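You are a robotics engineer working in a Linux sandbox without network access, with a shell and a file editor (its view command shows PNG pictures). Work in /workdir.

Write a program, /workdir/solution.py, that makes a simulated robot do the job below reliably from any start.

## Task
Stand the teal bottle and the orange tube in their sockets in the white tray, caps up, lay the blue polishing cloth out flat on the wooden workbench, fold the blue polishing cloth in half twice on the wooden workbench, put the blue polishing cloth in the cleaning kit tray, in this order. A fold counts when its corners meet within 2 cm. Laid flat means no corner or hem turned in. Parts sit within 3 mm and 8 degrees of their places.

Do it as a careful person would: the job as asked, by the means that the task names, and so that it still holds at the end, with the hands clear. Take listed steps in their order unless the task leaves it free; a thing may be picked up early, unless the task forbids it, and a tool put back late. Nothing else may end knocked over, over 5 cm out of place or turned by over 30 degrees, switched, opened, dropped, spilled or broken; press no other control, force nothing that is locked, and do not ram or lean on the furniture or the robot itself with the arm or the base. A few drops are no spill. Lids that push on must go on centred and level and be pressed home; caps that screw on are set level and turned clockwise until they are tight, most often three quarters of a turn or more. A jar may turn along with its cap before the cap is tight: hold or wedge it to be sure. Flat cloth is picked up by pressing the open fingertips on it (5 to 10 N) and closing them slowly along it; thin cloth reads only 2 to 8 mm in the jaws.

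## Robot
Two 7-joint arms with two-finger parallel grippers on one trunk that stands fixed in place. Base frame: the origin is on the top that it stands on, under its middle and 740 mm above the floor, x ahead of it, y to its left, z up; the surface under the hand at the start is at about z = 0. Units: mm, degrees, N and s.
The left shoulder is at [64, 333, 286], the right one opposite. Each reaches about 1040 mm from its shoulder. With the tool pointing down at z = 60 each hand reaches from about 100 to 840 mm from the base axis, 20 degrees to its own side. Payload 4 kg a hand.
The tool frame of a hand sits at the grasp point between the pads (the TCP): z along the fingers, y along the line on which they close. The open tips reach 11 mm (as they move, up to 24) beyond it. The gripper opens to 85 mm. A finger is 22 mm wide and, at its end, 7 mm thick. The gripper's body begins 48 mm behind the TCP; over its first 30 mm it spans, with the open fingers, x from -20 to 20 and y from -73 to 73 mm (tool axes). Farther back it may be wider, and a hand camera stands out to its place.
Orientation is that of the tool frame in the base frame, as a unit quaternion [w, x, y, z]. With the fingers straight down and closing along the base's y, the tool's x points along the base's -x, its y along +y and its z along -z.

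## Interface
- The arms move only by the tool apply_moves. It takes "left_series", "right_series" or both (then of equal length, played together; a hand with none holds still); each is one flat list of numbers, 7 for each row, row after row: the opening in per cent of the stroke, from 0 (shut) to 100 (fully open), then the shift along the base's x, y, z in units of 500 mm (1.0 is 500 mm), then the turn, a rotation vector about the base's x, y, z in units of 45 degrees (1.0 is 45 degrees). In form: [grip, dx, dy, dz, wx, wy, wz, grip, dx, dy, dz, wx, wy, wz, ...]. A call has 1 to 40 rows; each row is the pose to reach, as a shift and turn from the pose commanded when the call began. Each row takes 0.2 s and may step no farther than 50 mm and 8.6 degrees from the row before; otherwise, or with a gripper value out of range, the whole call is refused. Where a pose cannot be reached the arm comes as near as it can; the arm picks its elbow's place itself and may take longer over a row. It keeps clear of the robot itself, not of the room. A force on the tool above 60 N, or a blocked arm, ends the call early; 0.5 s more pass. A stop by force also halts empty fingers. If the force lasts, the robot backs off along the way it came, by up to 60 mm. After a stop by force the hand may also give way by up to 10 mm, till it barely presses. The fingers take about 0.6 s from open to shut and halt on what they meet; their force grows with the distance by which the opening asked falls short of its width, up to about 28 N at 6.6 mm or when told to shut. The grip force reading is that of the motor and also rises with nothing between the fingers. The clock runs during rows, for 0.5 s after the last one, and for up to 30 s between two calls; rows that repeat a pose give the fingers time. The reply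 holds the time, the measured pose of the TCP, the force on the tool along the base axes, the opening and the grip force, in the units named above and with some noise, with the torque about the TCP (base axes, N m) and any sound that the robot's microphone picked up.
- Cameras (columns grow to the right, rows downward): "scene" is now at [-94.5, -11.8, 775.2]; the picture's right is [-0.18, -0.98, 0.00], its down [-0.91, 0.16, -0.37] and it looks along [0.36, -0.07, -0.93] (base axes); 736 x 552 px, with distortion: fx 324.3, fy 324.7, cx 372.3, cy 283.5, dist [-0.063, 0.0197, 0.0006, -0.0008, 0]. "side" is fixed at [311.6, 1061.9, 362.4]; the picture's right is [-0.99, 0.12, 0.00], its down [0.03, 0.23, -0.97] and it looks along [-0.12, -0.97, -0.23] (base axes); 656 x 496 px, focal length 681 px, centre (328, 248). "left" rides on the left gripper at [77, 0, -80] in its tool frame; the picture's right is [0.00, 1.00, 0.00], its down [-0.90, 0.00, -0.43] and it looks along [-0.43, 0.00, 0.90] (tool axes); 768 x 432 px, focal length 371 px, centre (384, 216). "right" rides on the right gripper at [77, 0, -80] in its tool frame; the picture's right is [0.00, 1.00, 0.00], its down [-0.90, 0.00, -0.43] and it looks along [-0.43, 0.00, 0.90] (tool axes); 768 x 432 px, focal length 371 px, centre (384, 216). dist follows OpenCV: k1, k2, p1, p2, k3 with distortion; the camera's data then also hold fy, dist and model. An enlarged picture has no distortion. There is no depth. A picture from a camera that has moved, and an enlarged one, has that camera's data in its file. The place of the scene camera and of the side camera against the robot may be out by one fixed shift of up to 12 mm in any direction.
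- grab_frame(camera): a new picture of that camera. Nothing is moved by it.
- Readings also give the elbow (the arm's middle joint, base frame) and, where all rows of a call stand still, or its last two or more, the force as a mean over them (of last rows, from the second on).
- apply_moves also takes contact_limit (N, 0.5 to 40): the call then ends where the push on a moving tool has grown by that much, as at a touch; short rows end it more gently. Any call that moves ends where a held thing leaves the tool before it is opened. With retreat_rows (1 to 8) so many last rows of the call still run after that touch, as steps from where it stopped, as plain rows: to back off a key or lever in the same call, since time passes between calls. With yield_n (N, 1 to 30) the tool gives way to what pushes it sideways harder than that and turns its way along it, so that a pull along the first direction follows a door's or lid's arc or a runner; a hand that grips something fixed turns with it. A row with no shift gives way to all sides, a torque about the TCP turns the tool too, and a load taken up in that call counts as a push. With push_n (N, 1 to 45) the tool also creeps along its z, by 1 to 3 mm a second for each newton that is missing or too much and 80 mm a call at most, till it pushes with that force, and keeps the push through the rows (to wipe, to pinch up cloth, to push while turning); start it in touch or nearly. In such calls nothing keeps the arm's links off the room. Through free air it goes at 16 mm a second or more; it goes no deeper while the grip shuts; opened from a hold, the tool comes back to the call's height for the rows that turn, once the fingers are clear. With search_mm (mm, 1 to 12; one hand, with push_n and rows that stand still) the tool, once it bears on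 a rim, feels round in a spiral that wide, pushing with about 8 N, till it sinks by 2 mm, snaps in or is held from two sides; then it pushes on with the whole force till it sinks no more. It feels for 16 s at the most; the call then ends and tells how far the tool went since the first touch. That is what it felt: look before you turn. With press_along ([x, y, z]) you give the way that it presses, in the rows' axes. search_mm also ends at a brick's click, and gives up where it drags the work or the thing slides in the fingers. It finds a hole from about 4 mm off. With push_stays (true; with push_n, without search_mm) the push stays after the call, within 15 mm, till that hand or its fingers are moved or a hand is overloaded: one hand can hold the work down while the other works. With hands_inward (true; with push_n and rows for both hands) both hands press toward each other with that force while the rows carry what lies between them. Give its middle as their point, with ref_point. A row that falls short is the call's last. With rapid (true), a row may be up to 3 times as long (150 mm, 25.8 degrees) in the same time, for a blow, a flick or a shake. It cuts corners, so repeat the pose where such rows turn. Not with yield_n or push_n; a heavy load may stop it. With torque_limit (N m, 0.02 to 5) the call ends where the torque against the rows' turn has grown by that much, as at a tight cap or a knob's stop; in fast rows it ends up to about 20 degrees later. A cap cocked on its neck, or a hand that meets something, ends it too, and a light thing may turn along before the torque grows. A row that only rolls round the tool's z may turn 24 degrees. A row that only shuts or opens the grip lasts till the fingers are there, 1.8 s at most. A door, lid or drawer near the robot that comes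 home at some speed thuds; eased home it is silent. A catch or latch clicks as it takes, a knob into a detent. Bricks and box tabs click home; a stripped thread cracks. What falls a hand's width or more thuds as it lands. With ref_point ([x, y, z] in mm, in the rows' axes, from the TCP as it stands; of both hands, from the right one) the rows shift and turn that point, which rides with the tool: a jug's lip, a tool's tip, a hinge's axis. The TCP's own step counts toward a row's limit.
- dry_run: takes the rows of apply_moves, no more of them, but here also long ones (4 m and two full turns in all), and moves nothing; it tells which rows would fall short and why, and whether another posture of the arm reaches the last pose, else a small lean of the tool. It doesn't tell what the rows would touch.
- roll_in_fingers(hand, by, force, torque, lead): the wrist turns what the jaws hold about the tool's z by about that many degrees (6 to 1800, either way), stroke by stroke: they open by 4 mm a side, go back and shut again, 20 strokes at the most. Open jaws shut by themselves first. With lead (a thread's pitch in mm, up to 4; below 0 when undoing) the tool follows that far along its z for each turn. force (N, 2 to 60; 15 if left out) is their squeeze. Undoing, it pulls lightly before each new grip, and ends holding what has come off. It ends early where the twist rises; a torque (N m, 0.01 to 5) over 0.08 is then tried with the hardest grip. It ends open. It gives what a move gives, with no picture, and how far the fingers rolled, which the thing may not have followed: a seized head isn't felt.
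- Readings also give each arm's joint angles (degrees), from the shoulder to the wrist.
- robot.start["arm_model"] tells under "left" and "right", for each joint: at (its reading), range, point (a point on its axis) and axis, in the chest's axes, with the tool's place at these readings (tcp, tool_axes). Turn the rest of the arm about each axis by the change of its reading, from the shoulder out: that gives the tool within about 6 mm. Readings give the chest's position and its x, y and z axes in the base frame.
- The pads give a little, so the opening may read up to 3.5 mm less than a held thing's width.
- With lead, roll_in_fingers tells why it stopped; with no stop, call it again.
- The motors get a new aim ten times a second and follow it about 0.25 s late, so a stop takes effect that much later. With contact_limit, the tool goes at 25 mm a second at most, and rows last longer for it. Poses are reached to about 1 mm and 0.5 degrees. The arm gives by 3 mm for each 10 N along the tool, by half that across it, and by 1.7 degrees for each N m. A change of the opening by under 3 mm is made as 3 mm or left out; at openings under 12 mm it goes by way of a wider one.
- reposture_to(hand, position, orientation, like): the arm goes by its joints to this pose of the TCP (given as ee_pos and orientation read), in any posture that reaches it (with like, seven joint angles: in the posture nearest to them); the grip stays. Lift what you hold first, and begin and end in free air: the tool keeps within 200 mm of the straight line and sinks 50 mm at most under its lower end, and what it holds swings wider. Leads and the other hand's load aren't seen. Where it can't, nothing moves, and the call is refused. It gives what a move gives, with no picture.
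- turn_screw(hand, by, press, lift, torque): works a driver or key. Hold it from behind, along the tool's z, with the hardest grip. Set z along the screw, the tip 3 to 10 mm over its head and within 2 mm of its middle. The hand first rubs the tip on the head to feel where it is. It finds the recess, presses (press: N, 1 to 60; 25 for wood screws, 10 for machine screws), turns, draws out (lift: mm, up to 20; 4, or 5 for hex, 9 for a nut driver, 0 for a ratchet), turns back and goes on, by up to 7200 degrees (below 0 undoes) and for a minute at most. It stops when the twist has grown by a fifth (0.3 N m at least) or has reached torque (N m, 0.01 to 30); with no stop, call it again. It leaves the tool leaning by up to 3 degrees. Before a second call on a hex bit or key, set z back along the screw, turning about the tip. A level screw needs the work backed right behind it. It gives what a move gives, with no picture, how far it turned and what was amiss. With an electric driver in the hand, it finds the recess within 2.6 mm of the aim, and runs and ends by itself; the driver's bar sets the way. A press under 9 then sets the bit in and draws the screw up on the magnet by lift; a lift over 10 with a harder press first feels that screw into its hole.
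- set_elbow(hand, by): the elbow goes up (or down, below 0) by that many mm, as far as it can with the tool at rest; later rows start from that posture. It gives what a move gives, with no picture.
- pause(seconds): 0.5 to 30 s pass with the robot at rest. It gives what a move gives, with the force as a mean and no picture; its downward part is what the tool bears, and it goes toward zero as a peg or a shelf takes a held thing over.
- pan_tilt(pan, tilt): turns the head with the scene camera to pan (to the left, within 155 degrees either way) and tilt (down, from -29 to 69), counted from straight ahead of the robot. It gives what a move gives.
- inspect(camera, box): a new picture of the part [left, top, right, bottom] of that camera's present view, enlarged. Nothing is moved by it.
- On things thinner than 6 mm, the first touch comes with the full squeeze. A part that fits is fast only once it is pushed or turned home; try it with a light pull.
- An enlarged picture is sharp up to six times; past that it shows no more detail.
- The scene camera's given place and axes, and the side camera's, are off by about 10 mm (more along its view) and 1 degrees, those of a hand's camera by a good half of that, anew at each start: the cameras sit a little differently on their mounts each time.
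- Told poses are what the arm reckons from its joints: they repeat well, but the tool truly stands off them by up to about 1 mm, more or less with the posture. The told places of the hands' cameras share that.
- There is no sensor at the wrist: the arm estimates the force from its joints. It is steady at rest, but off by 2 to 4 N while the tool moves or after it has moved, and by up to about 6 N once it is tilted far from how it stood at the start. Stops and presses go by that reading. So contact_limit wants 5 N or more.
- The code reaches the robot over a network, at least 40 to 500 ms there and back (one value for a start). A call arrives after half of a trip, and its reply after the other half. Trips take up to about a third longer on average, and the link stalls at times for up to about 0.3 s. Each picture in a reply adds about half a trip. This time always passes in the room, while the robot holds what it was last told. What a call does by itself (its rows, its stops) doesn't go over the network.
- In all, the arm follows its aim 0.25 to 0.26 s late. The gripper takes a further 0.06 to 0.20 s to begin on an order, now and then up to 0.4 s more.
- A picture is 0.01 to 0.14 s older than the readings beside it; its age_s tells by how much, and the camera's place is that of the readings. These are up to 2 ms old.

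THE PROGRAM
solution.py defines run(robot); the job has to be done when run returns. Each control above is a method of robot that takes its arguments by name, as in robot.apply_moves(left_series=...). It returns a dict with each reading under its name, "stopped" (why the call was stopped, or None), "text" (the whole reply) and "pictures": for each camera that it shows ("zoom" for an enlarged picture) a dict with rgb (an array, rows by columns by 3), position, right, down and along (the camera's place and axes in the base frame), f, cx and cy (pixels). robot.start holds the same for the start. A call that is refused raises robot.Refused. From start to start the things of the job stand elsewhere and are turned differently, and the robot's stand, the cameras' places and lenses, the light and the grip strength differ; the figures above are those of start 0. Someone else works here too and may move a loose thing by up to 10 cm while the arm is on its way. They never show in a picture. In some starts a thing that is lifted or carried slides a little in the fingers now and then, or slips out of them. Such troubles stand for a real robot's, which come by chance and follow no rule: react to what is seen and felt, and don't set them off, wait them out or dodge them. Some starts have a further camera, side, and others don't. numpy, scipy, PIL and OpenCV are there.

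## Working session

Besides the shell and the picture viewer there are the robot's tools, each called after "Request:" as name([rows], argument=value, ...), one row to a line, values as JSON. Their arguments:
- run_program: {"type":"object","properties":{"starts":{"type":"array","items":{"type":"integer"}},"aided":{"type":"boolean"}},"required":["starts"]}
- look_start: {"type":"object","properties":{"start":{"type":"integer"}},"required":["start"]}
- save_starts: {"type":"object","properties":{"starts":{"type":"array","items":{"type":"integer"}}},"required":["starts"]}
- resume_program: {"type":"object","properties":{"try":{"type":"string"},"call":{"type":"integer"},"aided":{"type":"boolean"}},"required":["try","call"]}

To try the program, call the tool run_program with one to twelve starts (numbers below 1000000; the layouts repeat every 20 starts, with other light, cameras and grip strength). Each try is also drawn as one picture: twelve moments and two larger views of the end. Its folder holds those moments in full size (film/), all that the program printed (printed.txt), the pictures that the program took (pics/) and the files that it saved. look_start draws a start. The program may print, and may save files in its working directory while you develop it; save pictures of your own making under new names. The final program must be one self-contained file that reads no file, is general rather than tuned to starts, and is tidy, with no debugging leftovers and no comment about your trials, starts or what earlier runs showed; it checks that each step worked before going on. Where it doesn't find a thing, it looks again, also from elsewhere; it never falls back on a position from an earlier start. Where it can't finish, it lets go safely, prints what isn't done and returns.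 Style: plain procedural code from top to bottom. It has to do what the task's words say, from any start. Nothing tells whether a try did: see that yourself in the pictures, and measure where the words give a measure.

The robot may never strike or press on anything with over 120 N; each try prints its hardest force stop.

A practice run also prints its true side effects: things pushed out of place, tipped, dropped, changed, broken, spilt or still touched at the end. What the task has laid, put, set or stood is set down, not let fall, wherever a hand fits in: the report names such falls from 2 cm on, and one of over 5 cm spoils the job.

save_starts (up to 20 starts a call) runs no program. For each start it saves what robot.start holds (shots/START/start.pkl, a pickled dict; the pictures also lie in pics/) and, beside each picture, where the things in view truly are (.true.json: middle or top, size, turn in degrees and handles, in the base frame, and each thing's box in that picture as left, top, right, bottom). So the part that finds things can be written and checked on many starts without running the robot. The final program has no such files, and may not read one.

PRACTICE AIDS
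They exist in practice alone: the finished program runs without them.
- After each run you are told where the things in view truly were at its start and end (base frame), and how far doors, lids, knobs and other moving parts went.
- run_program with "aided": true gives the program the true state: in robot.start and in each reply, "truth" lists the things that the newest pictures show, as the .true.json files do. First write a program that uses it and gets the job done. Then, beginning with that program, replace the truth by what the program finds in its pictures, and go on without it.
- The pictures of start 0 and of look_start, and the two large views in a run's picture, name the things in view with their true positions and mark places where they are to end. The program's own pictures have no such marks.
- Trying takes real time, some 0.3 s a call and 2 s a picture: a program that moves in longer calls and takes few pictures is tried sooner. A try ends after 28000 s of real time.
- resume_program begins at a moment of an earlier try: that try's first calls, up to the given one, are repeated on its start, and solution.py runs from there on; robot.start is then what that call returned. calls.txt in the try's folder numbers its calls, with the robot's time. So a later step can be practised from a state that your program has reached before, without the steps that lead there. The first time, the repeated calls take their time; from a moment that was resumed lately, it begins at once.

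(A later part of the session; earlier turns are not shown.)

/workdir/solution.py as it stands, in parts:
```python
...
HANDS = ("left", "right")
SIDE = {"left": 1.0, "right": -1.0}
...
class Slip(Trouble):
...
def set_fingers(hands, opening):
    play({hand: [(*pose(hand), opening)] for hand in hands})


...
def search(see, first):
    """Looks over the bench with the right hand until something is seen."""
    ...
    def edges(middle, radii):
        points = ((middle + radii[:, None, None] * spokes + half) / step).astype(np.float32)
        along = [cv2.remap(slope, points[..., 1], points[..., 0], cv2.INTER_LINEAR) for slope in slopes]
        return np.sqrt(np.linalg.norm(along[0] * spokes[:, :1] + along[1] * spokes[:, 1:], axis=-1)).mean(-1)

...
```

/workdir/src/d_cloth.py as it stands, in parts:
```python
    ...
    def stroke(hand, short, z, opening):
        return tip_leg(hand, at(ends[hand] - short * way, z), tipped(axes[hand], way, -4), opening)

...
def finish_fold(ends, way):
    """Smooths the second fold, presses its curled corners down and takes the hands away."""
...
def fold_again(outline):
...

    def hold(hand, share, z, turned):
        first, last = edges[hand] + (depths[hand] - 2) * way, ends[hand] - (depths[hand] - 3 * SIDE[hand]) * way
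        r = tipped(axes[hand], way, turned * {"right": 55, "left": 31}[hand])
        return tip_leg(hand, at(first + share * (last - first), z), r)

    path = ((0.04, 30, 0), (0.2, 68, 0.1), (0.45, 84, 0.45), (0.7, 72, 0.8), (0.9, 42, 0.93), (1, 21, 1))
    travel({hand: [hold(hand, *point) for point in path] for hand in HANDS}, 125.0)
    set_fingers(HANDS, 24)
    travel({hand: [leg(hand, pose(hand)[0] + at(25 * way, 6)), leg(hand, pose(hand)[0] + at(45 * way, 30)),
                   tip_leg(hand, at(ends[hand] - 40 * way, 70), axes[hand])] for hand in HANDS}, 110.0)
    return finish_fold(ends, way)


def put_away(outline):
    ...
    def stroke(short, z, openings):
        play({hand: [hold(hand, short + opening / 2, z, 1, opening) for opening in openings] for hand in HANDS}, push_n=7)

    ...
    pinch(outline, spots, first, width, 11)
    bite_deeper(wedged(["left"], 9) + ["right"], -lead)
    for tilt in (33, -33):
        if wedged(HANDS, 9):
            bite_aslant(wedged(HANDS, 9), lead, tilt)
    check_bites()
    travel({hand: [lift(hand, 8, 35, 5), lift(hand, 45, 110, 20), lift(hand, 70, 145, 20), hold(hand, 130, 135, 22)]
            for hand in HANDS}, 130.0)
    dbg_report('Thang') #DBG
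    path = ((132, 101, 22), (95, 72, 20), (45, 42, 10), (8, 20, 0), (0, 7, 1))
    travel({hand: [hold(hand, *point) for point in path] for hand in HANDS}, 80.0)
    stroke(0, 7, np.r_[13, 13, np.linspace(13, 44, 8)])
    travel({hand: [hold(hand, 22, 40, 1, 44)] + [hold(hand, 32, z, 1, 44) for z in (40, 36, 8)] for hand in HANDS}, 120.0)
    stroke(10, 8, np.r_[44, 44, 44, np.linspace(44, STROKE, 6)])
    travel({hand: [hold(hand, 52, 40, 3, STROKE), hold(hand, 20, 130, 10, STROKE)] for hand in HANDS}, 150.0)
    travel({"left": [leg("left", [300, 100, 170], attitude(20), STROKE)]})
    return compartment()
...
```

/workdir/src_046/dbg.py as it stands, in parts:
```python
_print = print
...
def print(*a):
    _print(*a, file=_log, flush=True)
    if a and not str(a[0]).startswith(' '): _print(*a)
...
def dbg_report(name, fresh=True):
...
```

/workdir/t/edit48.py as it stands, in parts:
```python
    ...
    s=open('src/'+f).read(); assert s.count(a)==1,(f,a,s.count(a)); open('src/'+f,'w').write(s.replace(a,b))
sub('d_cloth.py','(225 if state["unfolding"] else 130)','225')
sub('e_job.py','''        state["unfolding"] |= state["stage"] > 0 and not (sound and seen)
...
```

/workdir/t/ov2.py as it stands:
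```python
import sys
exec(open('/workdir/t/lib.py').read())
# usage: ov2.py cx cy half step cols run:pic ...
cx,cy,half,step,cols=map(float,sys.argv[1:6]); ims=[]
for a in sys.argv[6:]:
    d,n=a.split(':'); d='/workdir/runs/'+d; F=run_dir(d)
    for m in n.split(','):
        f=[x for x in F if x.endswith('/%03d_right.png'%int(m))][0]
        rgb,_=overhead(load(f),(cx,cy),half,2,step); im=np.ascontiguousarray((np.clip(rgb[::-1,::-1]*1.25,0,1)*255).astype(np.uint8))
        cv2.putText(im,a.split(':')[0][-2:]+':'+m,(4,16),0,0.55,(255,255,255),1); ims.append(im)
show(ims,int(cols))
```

View /workdir/v/a.png

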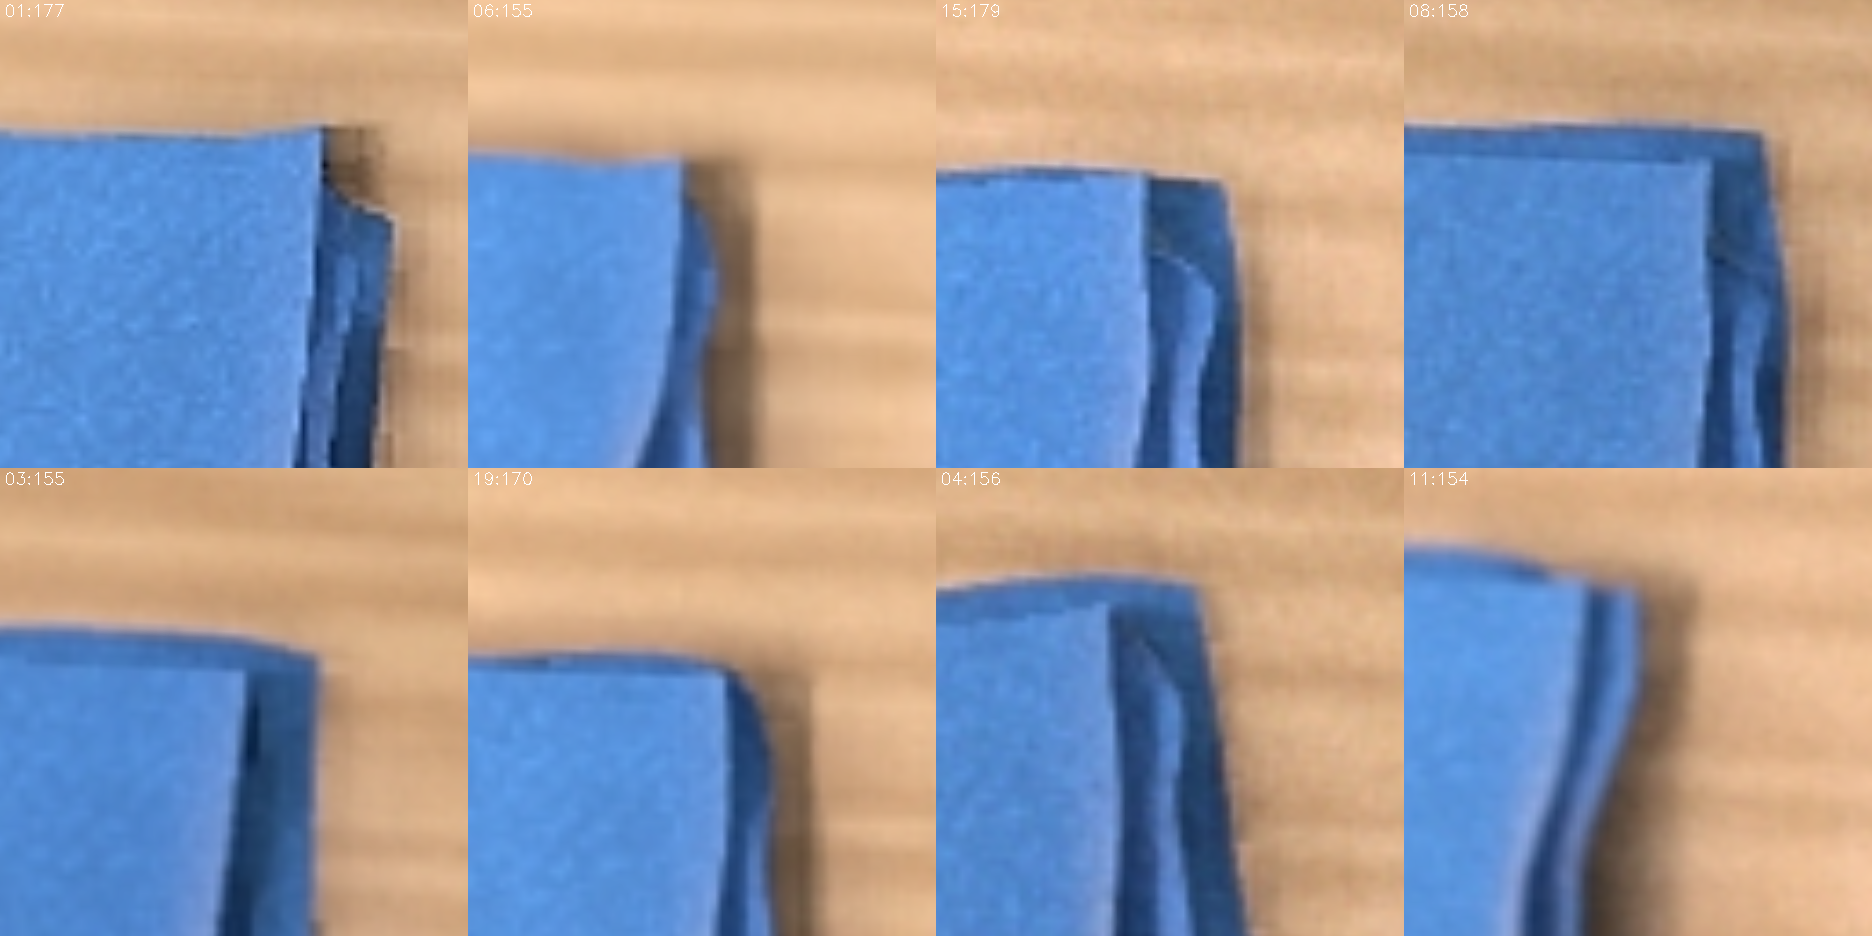

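```bash
cd /workdir; python3 - <<'E'
import re,difflib
def fn(f,names):
    s=open(f).read(); out=[]
    for n in names:
        m=re.search(r'^def %s\(.*?(?=^def |\Z)'%n,s,re.S|re.M)
        out+= [l for l in (m.group(0).splitlines() if m else []) if '#DBG' not in l]
    return out
N=['spread','fold_once','fold_again','finish_fold','smooth','nip','put_away','let_go']
print('\n'.join(l for l in difflib.unified_diff(fn('runs/045_start49/solution.py',N),fn('runs/046_start101/solution.py',N),n=0,lineterm='')))
E
for k in 49 50 51 52 56 57 58 41; do echo -n "$k: "; ls runs/045_start$k/pics | grep right.png | cut -c1-3 | tail -9 | tr '\n' ' '; echo; done; tail -12 runs/045_start49/solution.py; grep -hE "^quarters" runs/04[0-4]_start*/log.txt
```

```text
--- 
+++ 
@@ -65 +65 @@
-    axes = {"right": attitude(heading(out) - 180, 2), "left": attitude(heading(out), 8)}
+    axes = facing(out)
@@ -74 +74 @@
-    nip(outline, edges, way, depths, axes, 9, 1.5, 5.5)
+    nip(outline, edges, way, depths, axes)
@@ -77 +77 @@
-        first, last = edges[hand] + (depths[hand] - 2) * way, ends[hand] - {"right": 41, "left": 38}[hand] * way
+        first, last = edges[hand] + (depths[hand] - 2) * way, ends[hand] - {"right": 43, "left": 38}[hand] * way
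@@ -86,2 +86,9 @@
-    smooth({"right": ends["right"] + 2 * out, "left": ends["left"] + 4 * out}, axes, way)
-    press_corner(ends["right"] + 2 * out - 4 * way, tipped(axes["right"], way, 15))
+    return finish_fold(ends, way)
+
+
+def finish_fold(ends, way):
+    """Smooths the second fold, presses its curled corners down and takes the hands away."""
+    out = toward(heading(way) + 90)
+    smooth({"right": ends["right"] + 2 * out, "left": ends["left"] + 4 * out}, facing(out), way)
+    corner, r = ends["right"] + 2 * out - 4 * way, tipped(facing(out)["right"], way, 15)
+    travel({"right": [tip_leg("right", at(corner, z), r, 0) for z in (35, 2, 2, 2, 2, 55)]}, 100.0)
@@ -93 +100 @@
-def smooth(ends, axes, way, floor=0.0):
+def smooth(ends, axes, way):
@@ -96 +103 @@
-        return tip_leg(hand, at(ends[hand] - short * way, floor + z), tipped(axes[hand], way, -4), opening)
+        return tip_leg(hand, at(ends[hand] - short * way, z), tipped(axes[hand], way, -4), opening)
@@ -104,2 +111,2 @@
-def nip(outline, edges, inward, depths, axes, push, roll, thickness):
-    """Takes up all layers at an edge: one finger stays on the cloth, the other rolls in from the bare bench."""
+def nip(outline, edges, inward, depths, axes):
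+    """Takes up both layers at an edge: one finger stays on the cloth, the other rolls in from the bare bench."""
@@ -107 +114 @@
-        r = tipped(axes[hand], -inward, np.degrees(np.arctan2(roll, max(opening, 14) + 7)))
+        r = tipped(axes[hand], -inward, np.degrees(np.arctan2(1.5, max(opening, 14) + 7)))
@@ -111 +118 @@
-    widths = {hand: depths[hand] + 7 + roll for hand in edges}
+    widths = {hand: depths[hand] + 8.5 for hand in edges}
@@ -114 +121 @@
-    travel({hand: [tip_leg(hand, first[hand][0] + (9 + roll / 2) * UP, first[hand][1])] for hand in edges})
+    travel({hand: [tip_leg(hand, first[hand][0] + 9.75 * UP, first[hand][1])] for hand in edges})
@@ -123,2 +130,8 @@
-    gather(rows, push)
-    chew(edges, thickness, push)
+    gather(rows, 9)
+    for _ in range(3):
+        if wedged(HANDS, 5.5):
+            bite_again(wedged(HANDS, 5.5))
+    for tilt in (33, 25, 40):
+        if wedged(["right"], 5.5):
+            bite_aslant(["right"], inward, tilt)
+    check_bites()
@@ -134,0 +148 @@
+    end = compartment() + np.clip(LEFT_REACH - compartment()[1], 57, 68) * way
@@ -141 +155 @@
-        ends[hand] = compartment() + 66 * way + SIDE[hand] * apart / 2 * toward(heading(way) + 90)
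+        ends[hand] = end + SIDE[hand] * apart / 2 * toward(heading(way) + 90)
@@ -149,2 +163,4 @@
-    swing({"right": leg("right", at(spots["right"] - 110 * lead, 170), attitude(-150), width),
-           "left": leg("left", at(spots["left"] + 120 * lead - 25 * out, 150), attitude(10), width)})
+    def stroke(short, z, openings):
+        play({hand: [hold(hand, short + opening / 2, z, 1, opening) for opening in openings] for hand in HANDS}, push_n=7)
+
+    close_in(spots, -lead, width)
@@ -151,0 +168,5 @@
+    bite_deeper(wedged(["left"], 9) + ["right"], -lead)
+    for tilt in (33, -33):
+        if wedged(HANDS, 9):
+            bite_aslant(wedged(HANDS, 9), lead, tilt)
+    check_bites()
@@ -156,3 +177,4 @@
-    play({hand: [hold(hand, opening / 2, 7, 1, opening) for opening in np.r_[13, 13, np.linspace(13, 44, 8)]]
-          for hand in HANDS}, push_n=7)
-    travel({hand: [hold(hand, 22, 40, 1, 44), hold(hand, 10, 130, 10, 44)] for hand in HANDS}, 150.0)
+    stroke(0, 7, np.r_[13, 13, np.linspace(13, 44, 8)])
+    travel({hand: [hold(hand, 22, 40, 1, 44)] + [hold(hand, 32, z, 1, 44) for z in (40, 36, 8)] for hand in HANDS}, 120.0)
+    stroke(10, 8, np.r_[44, 44, 44, np.linspace(44, STROKE, 6)])
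+    travel({hand: [hold(hand, 52, 40, 3, STROKE), hold(hand, 20, 130, 10, STROKE)] for hand in HANDS}, 150.0)
@@ -162,2 +183,0 @@
-
-# ----------------------------------------------------------------- the job
49: 060 078 084 088 095 101 103 106 115 
50: 079 083 087 094 101 107 109 113 121 
51: 055 060 081 087 091 096 099 102 109 
52: 087 091 094 101 108 114 116 120 127 
56: 081 086 090 093 100 106 109 112 120 
57: 088 092 095 102 109 116 118 122 129 
58: 060 078 084 088 092 097 100 103 111 
41: 054 058 081 086 089 095 098 101 110 
            place = action(outline)
            outline = overview(place)
            shape_of(outline)
            dbg_report(name, False)
        put_away(outline)
        print(cloth_in_tray() is not None)
        dbg_report('in tray')
    except (Trouble, Cap) as e:
        print('TROUBLE', e)

PLAN = {41: {'seq': '+-d'}, 42: {'seq': '+-d', 'spread': 76}, 45: {'seq': '+-d'}, 46: {'seq': '+-d', 'spread': 76}, 48: {'seq': '-+d'}, 49: {'seq': '-+d', 'spread': 76}, 50: {'seq': '-+d'}, 51: {'seq': '-+d', 'spread': 76}, 52: {'seq': 'd+-'}, 56: {'seq': 'd+-', 'spread': 76}, 57: {'seq': 'd+-'}, 58: {'seq': 'd+-', 'spread': 76}}
TABLE = {41: [427.1, 335.9, 260.4, 453.1, -79.6, 218.2], 42: [496.5, 366.6, 218.9, 459.2, -24.1, 238.6], 45: [455.4, 297.2, 218.1, 450.5, -94.0, 256.8], 46: [294.5, 235.2, 338.1, 452.4, -83.6, 275.2], 48: [502.0, 374.6, 217.8, 452.2, -83.4, 218.2], 49: [459.6, 427.4, 297.4, 369.1, -74.0, 284.9], 50: [272.7, 259.0, 320.8, 450.4, -93.3, 218.2], 51: [474.2, 409.9, 254.5, 452.1, -85.4, 218.5], 52: [469.3, 348.2, 218.3, 455.0, -67.0, 218.7], 56: [437.2, 381.4, 275.8, 459.1, -23.5, 243.3], 57: [443.5, 314.3, 269.0, 360.3, -108.0, 217.9], 58: [496.8, 397.1, 218.2, 457.9, -41.0, 218.1]}
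quarters x -1 0 1 0 y 2 0 -6 2 z 17 1 1 15 = 8 / 18 t122
quarters x 19 0 23 20 y 11 0 5 10 z 14 1 1 2 = 23 / 25 t156
quarters x 6 0 -2 7 y 0 0 -12 -7 z 15 1 1 8 = 14 / 20 t163
quarters x 4 0 0 6 y 5 0 -11 1 z 14 1 1 3 = 16 / 21 t130
quarters x -2 0 -1 0 y -5 0 -7 -2 z 16 1 1 11 = 7 / 15 t151
quarters x 14 0 11 10 y 1 0 1 7 z 18 1 1 10 = 14 / 22 t141
quarters x -3 0 -2 -4 y -8 0 -8 -7 z 14 1 1 11 = 8 / 15 t135
quarters x 10 0 -2 6 y -6 0 -7 -10 z 16 1 1 7 = 12 / 19 t134
quarters x 10 0 -2 7 y 1 0 -9 1 z 17 1 5 15 = 15 / 19 t137
quarters x 13 0 26 23 y 12 0 5 13 z 11 1 1 8 = 26 / 27 t148
quarters x 3 0 0 1 y -14 0 -8 -13 z 17 1 1 11 = 14 / 21 t124
quarters x 8 0 -3 0 y 9 0 -9 5 z 16 1 1 4 = 21 / 25 t162
quarters x 6 0 0 13 y -35 0 -15 -28 z 5 1 1 11 = 35 / 35 t169
quarters x 6 0 -3 5 y -13 0 -8 -14 z 18 1 1 4 = 14 / 22 t127
quarters x -7 0 0 -10 y -8 0 -7 -11 z 14 1 1 6 = 14 / 16 t146
quarters x 8 0 -2 9 y -10 0 -7 -3 z 12 1 1 4 = 12 / 16 t136
quarters x -7 0 -5 -6 y 50 0 -11 -26 z 4 1 1 12 = 76 / 76 t144
quarters x 1 0 -1 -4 y -35 0 -7 -34 z 11 1 1 9 = 35 / 36 t143
quarters x 16 0 -1 8 y 3 0 -9 -4 z 17 1 1 15 = 20 / 26 t126
quarters x -6 0 -1 -4 y -20 0 -12 -18 z 18 1 2 3 = 20 / 26 t128
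quarters x 4 0 -1 -2 y 7 0 -8 8 z 15 1 1 12 = 16 / 21 t121
quarters x -6 0 -2 -6 y -7 0 -8 -10 z 14 1 4 6 = 11 / 15 t163
quarters x 4 0 -2 0 y 2 0 -8 0 z 15 1 1 6 = 11 / 18 t135
quarters x 4 0 1 1 y 6 0 -9 5 z 13 1 1 11 = 15 / 19 t151
quarters x 0 0 -2 0 y -6 0 -10 -7 z 8 1 1 8 = 10 / 10 t134
quarters x 15 0 -3 5 y 4 0 -11 6 z 13 1 1 10 = 23 / 26 t145
quarters x -13 0 -2 -14 y -8 0 -6 -11 z 16 1 3 5 = 17 / 21 t129
quarters x 6 0 1 5 y -11 0 -8 -14 z 13 1 1 8 = 14 / 17 t137
quarters x -4 0 -1 -6 y -12 0 -10 -13 z 13 1 1 10 = 14 / 17 t133
quarters x 8 0 -1 -3 y 3 0 -13 5 z 15 1 1 12 = 18 / 23 t139
quarters x 11 0 -2 2 y -5 0 -11 -4 z 11 1 1 10 = 14 / 17 t140
quarters x 7 0 -2 6 y 0 0 -13 -1 z 14 1 1 12 = 15 / 20 t142
quarters x 5 0 2 1 y 6 0 -7 5 z 14 1 2 12 = 13 / 17 t118
quarters x 6 0 -1 7 y -9 0 -8 -7 z 13 1 1 11 = 10 / 16 t150
quarters x 2 0 -3 1 y 1 0 -8 1 z 15 1 1 7 = 10 / 17 t130
quarters x -5 0 -1 -6 y -4 0 -10 -6 z 12 1 1 5 = 10 / 13 t145
quarters x 0 0 -1 -5 y -7 0 -9 -8 z 12 1 4 11 = 9 / 13 t136
quarters x -2 0 -2 -4 y -5 0 -8 -10 z 14 1 4 4 = 10 / 14 t137
quarters x -10 0 0 -7 y -14 0 -8 -14 z 10 1 2 11 = 17 / 19 t141
quarters x -8 0 0 -3 y -13 0 -5 -13 z 13 1 1 12 = 15 / 19 t147
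quarters x -1 0 0 -1 y -2 0 -8 -8 z 10 1 1 8 = 8 / 10 t143
quarters x 1 0 0 -4 y 1 0 -8 -7 z 14 1 1 7 = 9 / 15 t133
quarters x 5 0 -1 -2 y -3 0 -10 -8 z 13 1 1 8 = 10 / 15 t147
quarters x 1 0 -2 -7 y -7 0 -9 -10 z 13 1 1 11 = 12 / 15 t146
quarters x -1 0 -1 -5 y 1 0 -10 -1 z 15 1 1 12 = 11 / 17 t255
quarters x -14 0 -1 -9 y -15 0 -9 -18 z 10 1 1 5 = 20 / 22 t261
quarters x -10 0 0 -4 y -8 0 -10 -3 z 12 1 1 10 = 12 / 16 t245
quarters x 4 0 0 2 y 5 0 -7 2 z 16 1 1 8 = 12 / 19 t271
quarters x -5 0 -3 -8 y -16 0 -10 -14 z 12 1 1 5 = 16 / 20 t257
quarters x -18 0 -2 -11 y -19 0 -9 -12 z 15 1 3 12 = 26 / 29 t287
quarters x -5 0 -1 -4 y -4 0 -9 -8 z 15 1 3 7 = 9 / 15 t299
```

```bash
cd /workdir; python3 t/ov2.py 470 -112 35 0.15 4 045_start49:78 045_start50:79 045_start51:81 045_start52:87 045_start56:81 045_start57:88 045_start58:78 045_start41:81
```

```text
(no output)
```

View /workdir/v/a.png

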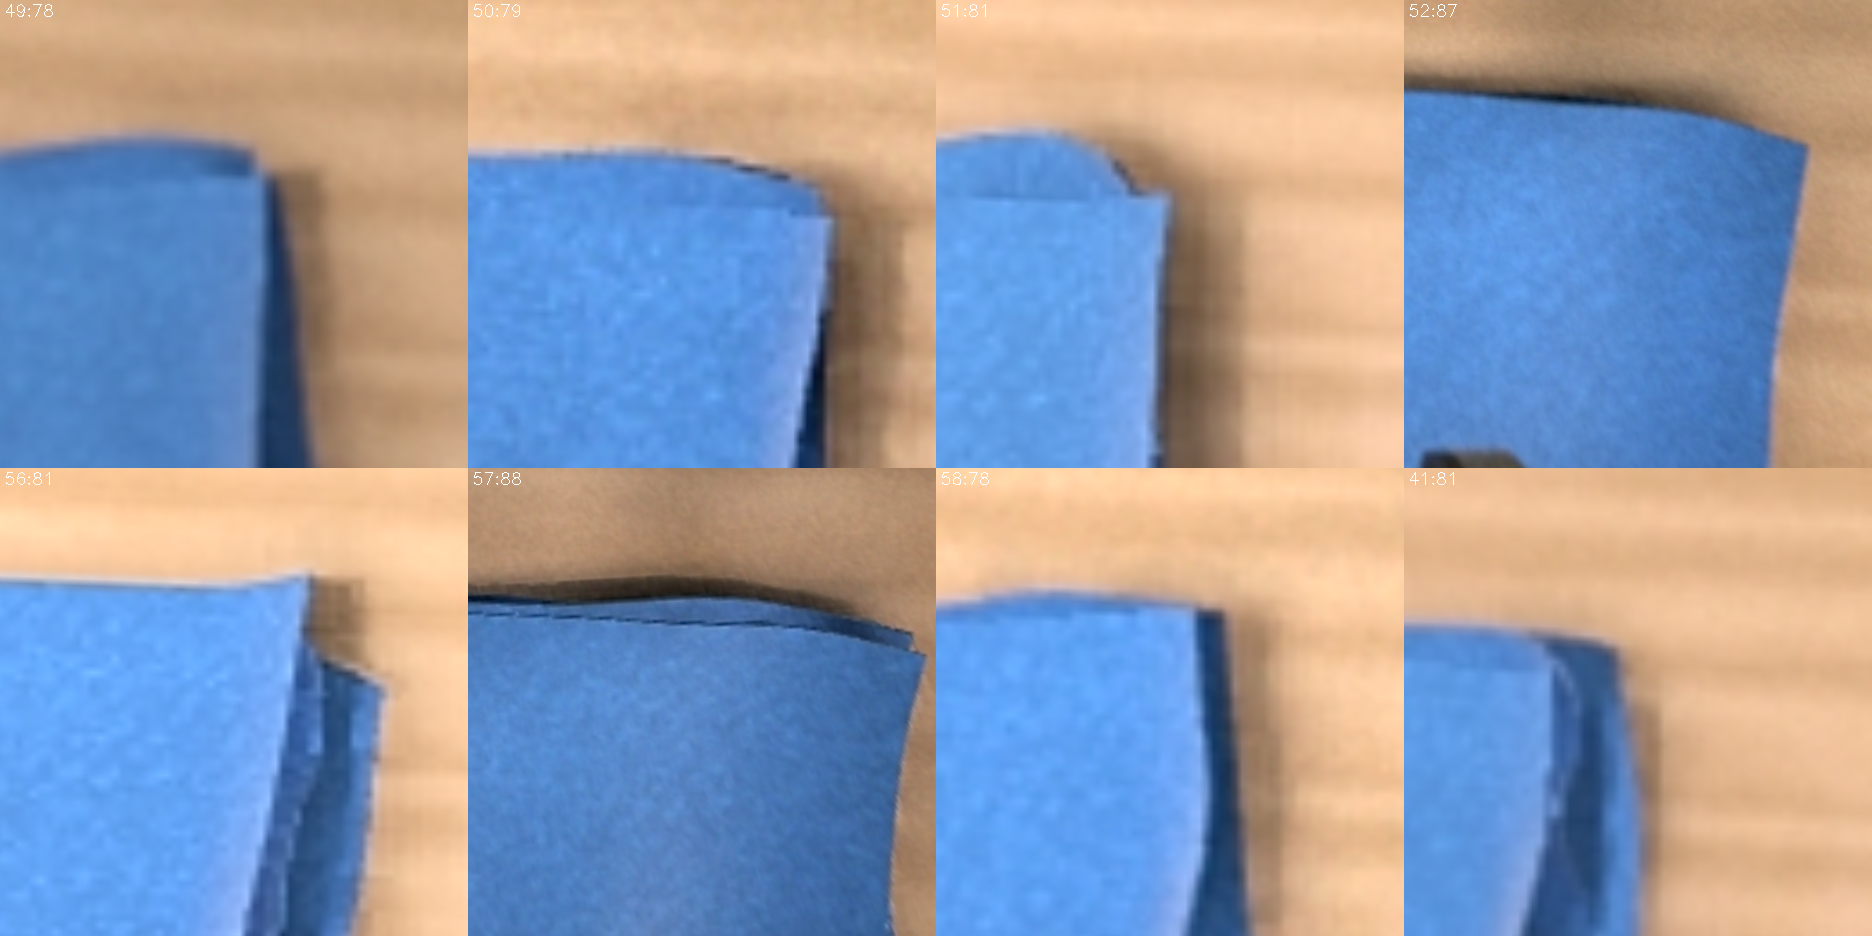

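```bash
cd /workdir; grep -n -A14 -E "^def (press_corner|chew|bite_again)" runs/045_start49/solution.py; grep -n -B2 -A22 "^def fold_again" runs/045_start49/solution.py | tail -5; diff <(sed -n '/^def steps/,/^def swing/p' runs/045_start49/solution.py | grep -v DBG) <(sed -n '/^def steps/,/^def swing/p' runs/046_start101/solution.py); grep -n -A32 "^half" runs/045_start49/log.txt | cut -c1-150; sed -n '132,152p' runs/046_start108/calls.txt | tr '\n' ';'; echo; sed -n '50,80p' runs/045_start49/calls.txt | tr '\n' ';'
```

```text
1062:def chew(hands, thickness, push):
1063-    """Bites again where cloth caught crosswise keeps the pads apart; it works itself upright that way."""
1064-    for _ in range(3):
1065-        wedged = [hand for hand in hands if gap(hand) > thickness]
1066-        if wedged:
1067-            gather({hand: [tip_leg(hand, tip_of(hand), pose(hand)[1], opening) for opening in (20, 20, 20, 0, 0, 0)]
1068-                    for hand in wedged}, push / 2)
1069-            print('chewed', [gap(hand) for hand in hands]) #DBG
1070-    if not all(holding(hand) for hand in hands):
1071-        raise Trouble("the fingers took up no cloth")
1072-
1073-
1074-def nip(outline, edges, inward, depths, axes, push, roll, thickness):
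1075-    """Takes up all layers at an edge: one finger stays on the cloth, the other rolls in from the bare bench."""
1076-    def place(hand, opening):
--
1116:def press_corner(spot, r, floor=0.0):
1117-    """Presses a curled corner down with the right hand's shut fingers."""
1118-    travel({"right": [tip_leg("right", at(spot, floor + z), r, 0) for z in (35, 2, 2, 2, 2, 55)]}, 100.0)
1119-
1120-
1121-def work_middle():
1122-    """The line on the bench, beside the tray, along which the cloth is worked."""
1123-    return float(np.clip(state["tray"]["middle"][1] + 420, 20, 45))
1124-
1125-
1126-def spread(outline):
1127-    """Lifts the cloth by two corners, lets it hang out and lays it by drawing it forward over the bench."""
1128-    corners = free_corners(outline)
1129-    print('  corners', [(round(f, 1), *np.round(p), round(b)) for f, p, b in corners[:4]]) #DBG
1130-    pairs = [dict(left=a, right=b) for a in corners for b in corners
1205-        first, last = edges[hand] + (depths[hand] - 2) * way, ends[hand] - {"right": 41, "left": 38}[hand] * way
1206-        r = tipped(axes[hand], way, turned * {"right": 55, "left": 31}[hand])
1207-        return tip_leg(hand, at(first + share * (last - first), z), r)
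1208-
1209-    path = ((0.04, 30, 0), (0.2, 68, 0.1), (0.45, 84, 0.45), (0.7, 72, 0.8), (0.9, 42, 0.93), (1, 21, 1))
5c5
<     for leg in range(len(next(iter(routes.values())))):
---
>     for i in range(len(next(iter(routes.values())))):
8c8
<             (p0, r0), (p1, r1) = last[hand][:2], route[leg][:2]
---
>             (p0, r0), (p1, r1) = last[hand][:2], route[i][:2]
12c12
<             (p0, r0), (p1, r1, opening) = last[hand][:2], route[leg]
---
>             (p0, r0), (p1, r1, opening) = last[hand][:2], route[i]
16c16
<             last[hand] = route[leg]
---
>             last[hand] = route[i]
89c89
< def swing(goals, then={}):
---
> def swing(goals, then=None):
65:half L -1 -11 1 R -5 -9 0 at 476 190 479 -104
66-  apart 99
67-  t100 r p[457 -35 170] g85.2 F[-1  0  3] el511 l p[331 278 151] g85.2 F[0 1 0] el417 
68-  t102 r p[457 170  80] g48.4 F[-1 -1  1] el418 l p[353 163  80] g49.2 F[0 2 0] el390 
69-  PART teal m [476.0, -201.0, 16.0] -79.0 90
70-  PART orange [330.0, -205.0, 9.0] 0.0 89
71-  TRUTH [[476, 190, 1], [479, -104, 1], [474, -113, 1], [475, 179, 2]] open 0.5 top 14.0
72-  unmoved 0.004
73-  t104 r p[456 171  32] g48.4 F[-1  0  2] el394 l p[353 164  30] g49.2 F[-1  2  1] el347 
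74-  t111 r p[456 151  25] g2.8 F[-1  1  9] el398 l p[355 142  26] g3.2 F[2 3 9] el340 
75-held [2.8, 3.2]
76-  t115 l p[355 -83  39] g3.2 F[3 2 1] el400 r p[459 -97  28] g2.8 F[-3  0  2] el220 
77-  t117 l p[355 -82  38] g24.0 F[1 2 2] el400 r p[460 -96  30] g23.6 F[-2  1  5] el221 
78-  t119 l p[355 -86  87] g24.0 F[ 1  1 -1] el494 r p[460 -95  84] g23.6 F[-1  1  0] el468 
79-  t120 l p[356 -69  93] g24.0 F[ 0  0 -1] el517 r p[459 -75  94] g23.6 F[0 1 1] el497 
80-  t122 r p[462 -46  28] g13.6 F[-1 -1  8] el459 l p[359 -40  28] g14.0 F[-1  2  8] el491 
81-  t125 r p[461 -80  15] g86.0 F[-1  3  8] el459 l p[361 -74  14] g85.6 F[ 0 -1  3] el474 
82-  t127 r p[ 462 -107   76] g0.0 F[-1 -1  2] el498 l p[360 -97  77] g0.0 F[ 0  3 -1] el502 
83-  t130 r p[ 462 -118   79] g0.0 F[ 0  1 -1] el469 
84-  elbow left -50 8 8
85-  t134 l p[338 230 151] g85.2 F[-1  1 -1] el508 r p[ 459 -116  170] g85.2 F[-1 -1  0] el518 
86-  t137 r p[ 408 -199  283] g85.2 F[0 1 2] el388 l p[330 369 179] g85.2 F[-1  1 -1] el470 
87-  PART teal m [479.0, -232.0, 16.0] -88.0 90
88-  PART orange [330.0, -205.0, 9.0] 0.0 89
89-  TRUTH [[479, -119, 12], [486, -107, 1], [485, -116, 1], [480, -120, 7]] open 0.26 top 16.0
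90-shape [150. 146. 146. 147.] 5 wall 744
91-quarters x -7 0 -1 -6 y -12 0 -9 -13 z 12 1 1 7 = 14 / 17 t136
92-  reposture -13 66 -95 93 66 93 -52 got -14 63 -91 93 63 89 -50
93-  t141 r p[ 472 -120  175] g85.2 F[-1 -1  2] el484 
94-  reposture -3 68 -108 114 63 96 54 got -4 66 -105 114 62 93 56
95-  t146 l p[308  85 175] g85.2 F[-1  0  0] el464 
96-  t147 r p[ 472 -121  170] g70.4 F[0 1 2] el480 l p[308  87 150] g70.4 F[-2  2  1] el447 
97-  t149 l p[352 -29  75] g70.4 F[-1  2  2] el398 r p[455 -11  75] g70.4 F[-1  0  2] el430 
132 250.6 s apply_moves;133 250.7 s grab_frame;134 261.1 s reposture_to;135 265.1 s reposture_to;136 266.4 s apply_moves;137 267.9 s apply_moves;138 268.0 s grab_frame;139 269.3 s apply_moves;140 274.3 s apply_moves;141 276.1 s apply_moves;142 278.9 s apply_moves;143 281.4 s apply_moves;144 282.7 s set_elbow;145 284.5 s apply_moves;146 287.3 s apply_moves;147 290.9 s apply_moves;148 293.5 s apply_moves;149 295.3 s apply_moves;150 297.7 s apply_moves;151 300.2 s apply_moves;152 303.0 s apply_moves;
50 119.3 s apply_moves;51 120.4 s apply_moves;52 121.9 s apply_moves;53 125.1 s apply_moves;54 126.9 s apply_moves;55 129.8 s apply_moves;56 131.2 s set_elbow;57 134.3 s apply_moves;58 136.6 s apply_moves;59 136.8 s grab_frame;60 141.4 s reposture_to;61 145.6 s reposture_to;62 147.0 s apply_moves;63 148.7 s apply_moves;64 148.9 s grab_frame;65 150.3 s apply_moves;66 154.9 s apply_moves;67 155.1 s grab_frame;68 157.8 s apply_moves;69 159.5 s apply_moves;70 161.2 s apply_moves;71 162.6 s apply_moves;72 165.1 s apply_moves;73 165.3 s grab_frame;74 168.0 s apply_moves;75 169.4 s set_elbow;76 171.4 s apply_moves;77 174.3 s apply_moves;78 174.5 s grab_frame;79 178.9 s apply_moves;80 179.2 s grab_frame;
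```

```bash
cd /workdir; python3 - <<'E'
import glob
for d in ['046_start%d'%k for k in (101,104,106,108,115,103,111,119)]:
    L=[l.split() for l in open('runs/%s/calls.txt'%d)]
    g=[i for i,l in enumerate(L) if l[3]=='grab_frame']
    # longest stretch without pictures before the last five
    segs=[(g[i],g[i+1]) for i in range(len(g)-1)]
    for a,b in segs[-8:]:
        if b-a>=10: print(d[-3:],a+1,' '.join('%s%.1f'%({'apply_moves':'','set_elbow':'E','reposture_to':'R','grab_frame':'G','pause':'P'}[L[i][3]],float(L[i][1])-float(L[i-1][1])) for i in range(a+1,b)))
E
cd /tmp; S=2 HH=right python3 /workdir/t/fake11.py 109 | grep "^   t" | cut -c1-150
```

```text
101 117 1.5 8.2 E1.4 E1.4 3.0 3.8 1.4 1.5 2.7
101 131 2.1 7.8 4.7 1.4 E1.6 2.9 1.2 1.5 2.6 1.8 3.0 E1.4 3.2 3.1
101 154 1.5 4.4 2.0 3.6 2.6 E1.6 2.2 2.8 4.9 2.8 2.1 2.6 E1.3 2.8 E1.6 2.7 4.0
104 96 1.4 3.4 E1.3 E1.3 2.8 3.6 1.3 1.3 2.4
104 110 1.8 3.7 2.2 2.6 2.5 3.8 1.2 2.6 1.1 1.4 3.1 1.8 2.8 E1.3 3.0 3.1
104 136 1.3 4.2 1.8 7.9 2.5 E1.4 1.8 2.3 3.5 2.6 1.8 2.5 2.6 2.7 4.0
106 97 1.2 3.4 E1.2 E1.2 3.0 3.6 1.1 1.4 2.4
106 111 1.1 2.9 2.2 6.8 3.8 1.0 2.4 1.0 1.3 2.4 1.7 2.8 E1.1 2.4 2.2
106 136 1.2 4.4 2.3 7.7 2.8 1.8 2.6 2.6 2.4 E1.4 1.7 2.0 3.9 2.6 1.9 2.4 1.9 2.6 3.2
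108 101 1.3 5.2 E1.2 E1.2 2.8 E1.3 3.6 1.2 1.2 2.7
108 115 1.8 7.6 3.8 2.8 2.6 1.0 1.6 2.4 1.7 2.8 E1.3 3.0 2.3
108 138 1.3 5.0 1.8 2.8 2.5 E1.3 1.8 2.8 3.6 2.6 1.8 2.4 2.5 2.8 3.2
115 117 1.8 3.9 E1.7 E1.6 3.3 4.0 1.6 1.7 2.8
115 131 1.7 4.4 4.3 1.7 3.1 1.5 1.8 3.0 2.2 3.3 E1.7 3.5 2.8
115 154 1.9 5.5 2.3 8.6 3.0 E1.7 2.3 2.4 4.0 3.1 2.3 2.9 E1.6 3.0 3.2 4.4
103 99 1.5 3.8 E1.4 3.1 E1.3 3.8 1.3 1.5 2.6
103 113 2.0 3.6 4.0 1.1 3.4 1.3 1.6 2.6 2.5 3.0 E1.4 3.1 2.4
103 136 1.6 5.8 1.9 8.0 2.7 E1.6 1.9 1.8 3.6 2.7 2.5 2.5 E1.5 2.7 2.5 4.1
111 96 1.2 3.4 E1.2 E1.2 2.7 3.6 1.2 E1.2 1.5 2.5
111 110 1.8 7.6 2.4 3.8 1.3 E1.2 2.4 0.9 1.6 2.4 1.6 2.8 E1.3 2.9 2.9
111 135 1.4 5.0 1.8 3.0 3.1 E1.4 1.9 2.8 3.4 2.5 2.5 2.4 1.9 2.6 3.2
119 111 1.5 3.7 E1.4 E1.4 3.0 3.9 1.4 1.4 2.6
119 124 1.4 7.8 6.9 4.1 1.4 E1.4 2.8 1.1 1.8 2.5 1.9 2.9 E1.5 3.1 2.5
119 149 1.5 5.1 2.9 3.3 3.0 1.9 2.7 3.0 3.0 5.8 2.5 3.0 2.8 E1.5 2.7 E1.4 2.3 4.3 3.3 1.9 2.6 2.0 E1.6 2.8 3.3
   t162 ('r', [329, -95, 110], [-7, 61, -88, 118, 65, 75, -17], [[420, -386, 496], [329, -95, 420]], 14.7)
   t167 ('r', [418, -117, 283], [-34, 78, -126, 108, 62, 83, 5], [[393, -571, 378], [418, -299, 534]], 5.3)
   t169 ('r', [463, -37, 170], [-1, 63, -86, 86, 63, 88, -54], [[431, -350, 484], [463, -37, 479]], 17.8)
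   t170 ('r', [464, 168, 81], [31, 74, -72, 50, 65, 88, -78], [[412, -132, 405], [475, 176, 390]], 25.7)
   t173 ('r', [464, 168, 30], [30, 78, -70, 53, 67, 84, -79], [[419, -131, 378], [475, 176, 339]], 30.2)
   t177 ('r', [464, 147, 31], [29, 78, -69, 55, 66, 85, -80], [[422, -138, 382], [475, 169, 339]], 28.6)
   t178 ('r', [464, -90, 35], [-45, 103, -87, 110, 71, 44, -51], [[344, -629, 199], [475, -343, 212]], 4.7)
   t180 ('r', [464, -90, 35], [-45, 103, -87, 110, 71, 44, -51], [[344, -629, 199], [475, -343, 212]], 4.7)
   t183 ('r', [464, -91, 86], [-21, 69, -82, 104, 66, 63, -78], [[422, -479, 441], [475, -174, 383]], 28.5)
   t185 ('r', [464, -73, 94], [-6, 64, -76, 94, 62, 76, -81], [[434, -377, 474], [475, -73, 403]], 20.3)
   t188 ('r', [466, -43, 26], [3, 70, -69, 90, 67, 75, -85], [[454, -320, 433], [477, -22, 334]], 30.5)
   t189 ('r', [465, -79, 15], [-2, 70, -69, 94, 69, 73, -85], [[454, -352, 433], [476, -58, 324]], 30.5)
   t192 ('r', [466, -101, 79], [-6, 64, -74, 95, 63, 77, -81], [[434, -379, 473], [477, -80, 387]], 20.5)
   t196 ('r', [466, -115, 78], [-24, 69, -81, 105, 66, 63, -75], [[414, -496, 443], [477, -195, 377]], 28.1)
```

```bash
cd /workdir; ls -t t/r[0-9]*.py | head -4; grep -l dbg_finish t/r*.py; cat $(grep -l dbg_finish t/r*.py | tail -1)
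```

```text
t/r9.py
t/r8.py
t/r7.py
t/r6.py
t/r8.py
t/r9.py

MOUNTS = {24: [1.97, 0.83, -3.08, -0.16, 0.5, 0.15], 27: [6.72, -5.15, -7.76, 0.26, -0.08, 0.03], 45: [2.09, -0.61, 6.9, -0.18, -0.21, -0.7], 46: [-5.09, 1.76, -4.69, 0.17, -0.11, -0.04], 49: [3.19, 0.68, 6.75, -0.17, -0.09, -0.53], 50: [1.09, -3.19, -12.72, 0.27, 0.03, 0.1], 53: [3.48, -2.99, -3.76, -0.05, -0.15, 0.06], 57: [-0.04, -0.75, 1.53, -0.15, -0.12, -0.17], 59: [2.5, -3.61, -5.62, -0.02, -0.41, 0.0], 77: [0.73, -5.41, 15.64, 0.12, -0.15, -0.28], 41: [0.4, -1.38, -7.75, -0.19, -0.15, 0.2], 42: [2.79, -2.3, -11.25, -0.13, -0.03, 0.7], 43: [-4.79, -8.41, 1.67, 0.25, -0.38, -0.04], 48: [-1.47, -2.03, 9.03, 0.1, -0.08, -0.04], 51: [0.84, 3.8, 8.59, -0.56, -0.01, 0.15], 52: [-3.14, 3.97, 5.11, -0.44, -0.55, -0.31], 54: [0.15, -1.94, -7.7, 0.4, 0.15, -0.63], 55: [3.97, -5.61, -11.12, 0.0, 0.03, -0.65], 56: [-2.62, -2.49, 22.51, -0.39, -0.16, -0.09], 58: [-0.76, -2.87, -2.93, 0.2, -0.36, 0.41]}
V = dict(cap=290, w=70, rim=4, spread=44, seq='+-d')


def dbg_finish(): pass


def tilt_bite(hands, axes, way, angle):
    tips = {hand: at(tip_of(hand), 0) for hand in hands}
    high = 18 * np.sin(np.radians(abs(angle))) + 1
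    travel({hand: [tip_leg(hand, tips[hand] + 2 * UP, axes[hand], 22)] * 2
            + [tip_leg(hand, tips[hand] + high * UP, tipped(axes[hand], way, angle), 22)] for hand in hands})
    set_fingers(hands, 0)
    a = [gap(hand) for hand in hands]
    try:
        travel({hand: [tip_leg(hand, tips[hand] + 9 * UP, axes[hand], 0)] for hand in hands})
    except Slip: print('slip')
    travel({hand: [tip_leg(hand, tips[hand] + 9 * UP, axes[hand], 20)] * 2 + [tip_leg(hand, tips[hand] + 4 * UP, axes[hand], 20)] for hand in hands})
    gather({hand: [(*pose(hand), opening) for opening in (20, 20, 20, 20, 0, 0, 0)] for hand in hands}, 9)
    return a


def deep_bite(hands, axes, way):
    tips = {hand: at(tip_of(hand), 0) for hand in hands}
    travel({hand: [tip_leg(hand, tips[hand] + 2 * UP, axes[hand], 18)] * 2 + [tip_leg(hand, tips[hand] + 12 * UP, axes[hand], 18)]
            + [tip_leg(hand, tips[hand] + at(-10 * way, z), axes[hand], 34) for z in (12, 12, 6)] for hand in hands})
    gather({hand: [(*pose(hand), opening) for opening in (34, 34, 34, 34, 24, 14, 0, 0, 0)] for hand in hands}, 11)


def put_away(outline):
    far_left, near_left, _, _ = quadrilateral(outline)
    out = unit(far_left - near_left)
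    lead, way = toward(heading(out) + 90), state["tray"]["axis"]
    far, near = outermost(outline, far_left, lead, out), outermost(outline, near_left, lead, -out)
    apart, width = max(98.0, (far - near) @ out - 48), V['w']
    spots, first, last, ends = {}, {}, {}, {}
    for hand in HANDS:
        spot = (far + near) / 2 - SIDE[hand] * apart / 2 * out
        beside = outline[(np.abs((outline - spot) @ out) < 14) & ((outline - spot) @ lead > -40)]
        spots[hand] = spot + lead * (np.median(beside @ lead) - spot @ lead - width / 2 - V['rim'])
        first[hand], last[hand] = (attitude(heading(v) - 180 + SIDE[hand] * 90, 4) for v in (lead, way))
        ends[hand] = compartment() + (70 - V['rim']) * way + SIDE[hand] * apart / 2 * toward(heading(way) + 90)

    def lift(hand, back, z, tilt):
        return tip_leg(hand, at(spots[hand] - back * lead, z), tipped(first[hand], lead, tilt), 0)

    def hold(hand, short, z, tilt, opening=0):
        return tip_leg(hand, at(ends[hand] - short * way, FLOOR + z), tipped(last[hand], way, tilt), opening)

    swing({"right": leg("right", at(spots["right"] - 110 * lead, 170), attitude(-150), width),
           "left": leg("left", at(spots["left"] + 120 * lead - 25 * out, 150), attitude(10), width)})
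    pinch(outline, spots, first, width, 11)
    print('held', [gap(hand) for hand in HANDS])
    dbg_report('Tpinched')
    for kind in V['seq']:
        wedged = [hand for hand in HANDS if gap(hand) > 9]
        if wedged:
            a = deep_bite(wedged, first, lead) if kind == 'd' else tilt_bite(wedged, first, lead, 33 if kind == '+' else -33)
            print('bite', kind, a, [gap(hand) for hand in HANDS])
            look()
    travel({hand: [lift(hand, 8, 35, 5), lift(hand, 45, 110, 20), lift(hand, 70, 145, 20), hold(hand, 130, 135, 22)]
            for hand in HANDS}, 130.0)
    dbg_report('Thang')
    path = ((132, 101, 22), (95, 72, 20), (45, 42, 10), (8, 20, 0), (0, 7, 1))
    travel({hand: [hold(hand, *point) for point in path] for hand in HANDS}, 80.0)
    dbg_report('Tlaid')
    play({hand: [hold(hand, opening / 2, 7, 1, opening) for opening in np.r_[13, 13, np.linspace(13, V['spread'], 8)]]
          for hand in HANDS}, push_n=7)
    travel({hand: [hold(hand, V['spread'] / 2, 40, 1, V['spread'])] for hand in HANDS})
    dbg_report('Tspread')
    travel({hand: [hold(hand, 10 + 22, z, 1, 44) for z in (40, 36, 8)] for hand in HANDS}, 120.0)
    play({hand: [hold(hand, 10 + opening / 2, 8, 1, opening) for opening in np.r_[44, 44, 44, np.linspace(44, 85, 6)]]
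          for hand in HANDS}, push_n=7)
    travel({hand: [hold(hand, 52, 40, 3, STROKE), hold(hand, 20, 130, 10, STROKE)] for hand in HANDS}, 150.0)
    travel({"left": [leg("left", [300, 100, 170], attitude(20), STROKE)]})
    return compartment()


def run(robot):
    start = robot.start
    state.clear()
    state.update(robot=robot, now=start, model=start["arm_model"], chest=np.array(start["chest position"], float),
                 opening=dict.fromkeys(HANDS, STROKE), mount=np.zeros(6), wall=715.0, parts={}, lying={}, stage=0)
    as_view(start["pictures"]["right"])
    V.update(PLAN[which()])
    print('V', PLAN[which()])
    try:
        lower_elbows()
        quick_survey()
        place = np.array([380.0, work_middle()])
        for name, action in (('flat', spread), ('half', fold_once), ('quarters', fold_again)):
            outline = overview(place) if name == 'flat' else outline
            place = action(outline)
            outline = overview(place)
            shape_of(outline)
            dbg_report(name, False)
        put_away(outline)
        print(cloth_in_tray() is not None)
        dbg_report('in tray')
    except (Trouble, Cap) as e:
        print('TROUBLE', e)
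```

```bash
cd /workdir; cat > t/edit49.py <<'E'
def sub(f,a,b):
    s=open('src/'+f).read(); assert s.count(a)==1,(f,a,s.count(a)); open('src/'+f,'w').write(s.replace(a,b))
sub('d_cloth.py','''        first, last = edges[hand] + (depths[hand] - 2) * way, ends[hand] - (depths[hand] - 3 * SIDE[hand]) * way
''','''        first = edges[hand] + (depths[hand] - 2) * way
        last = ends[hand] - (depths[hand] + {"right": 2, "left": -3}[hand]) * way
''')
sub('d_cloth.py','''    return finish_fold(ends, way)
''','''    dbg_report(' Qlaid') #DBG
    return finish_fold(ends, way)
''')
sub('d_cloth.py','''    set_fingers(HANDS, 24)
''','''    dbg_report(' Qheld') #DBG
    set_fingers(HANDS, 24)
''')
sub('d_cloth.py','''    corner, r = ends["right"]''','''    dbg_report(' Qsmoothed') #DBG
    corner, r = ends["right"]''')
sub('d_cloth.py',"""    dbg_report('Thang') #DBG""","""    dbg_report(' Thang') #DBG""")
sub('d_cloth.py','''    stroke(0, 7, np.r_[13, 13, np.linspace(13, 44, 8)])
''','''    dbg_report(' Tlaid') #DBG
    stroke(0, 7, np.r_[13, 13, np.linspace(13, 44, 8)])
    dbg_report(' Tstroked') #DBG
''')
E
python3 t/edit49.py; python3 final.py; cp solution.py sol_047_clean.py; rm -rf src_047; cp -r src src_047; cat > t/r47.py <<'E'

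V = dict(cap=1500)
def dbg_finish(): dbg_report('in tray')
_p = print
def print(*a):
    _print(*a, file=_log, flush=True)
    if a and str(a[0]).split(' ')[0] in ('quarters', 'in', 'Standing', 'While', 'Stopping', 'Not', 'The', 'Drawing', 'refused'): _print(*a)
E
./mk.sh t/r47.py; cd /tmp; M=w python3 /workdir/t/fake11.py 177 | tail -3; cd /workdir; sed -n 1,12p t/fake.py
```

```text
1421 lines; longest 126
in tray x 0 0 0 0 y 0 0 0 0 z 13 13 13 13 = 0 / 0 t436
The job is done.
END 442 (0.9, 'right', 103) rep 16 elbows 20 troubles 4 short 0
"""kinematics-only stand-in robot: checks postures of solution.py offline"""
import sys,pickle,numpy as np
from scipy.spatial.transform import Rotation
import os
_src=open('/workdir/solution.py').read()
for _a,_b in eval(os.environ.get('SUBS','[]')): assert _a in _src,_a; _src=_src.replace(_a,_b)
G={}; exec(_src,G)
class Fake:
    class Refused(Exception): pass
    def __init__(s,k,truths):
        s.start=pickle.load(open(f'/workdir/shots/{k}/start.pkl','rb')); s.now=dict(s.start); s.truths=truths; s.t=0
    def setq(s,h,q):
```

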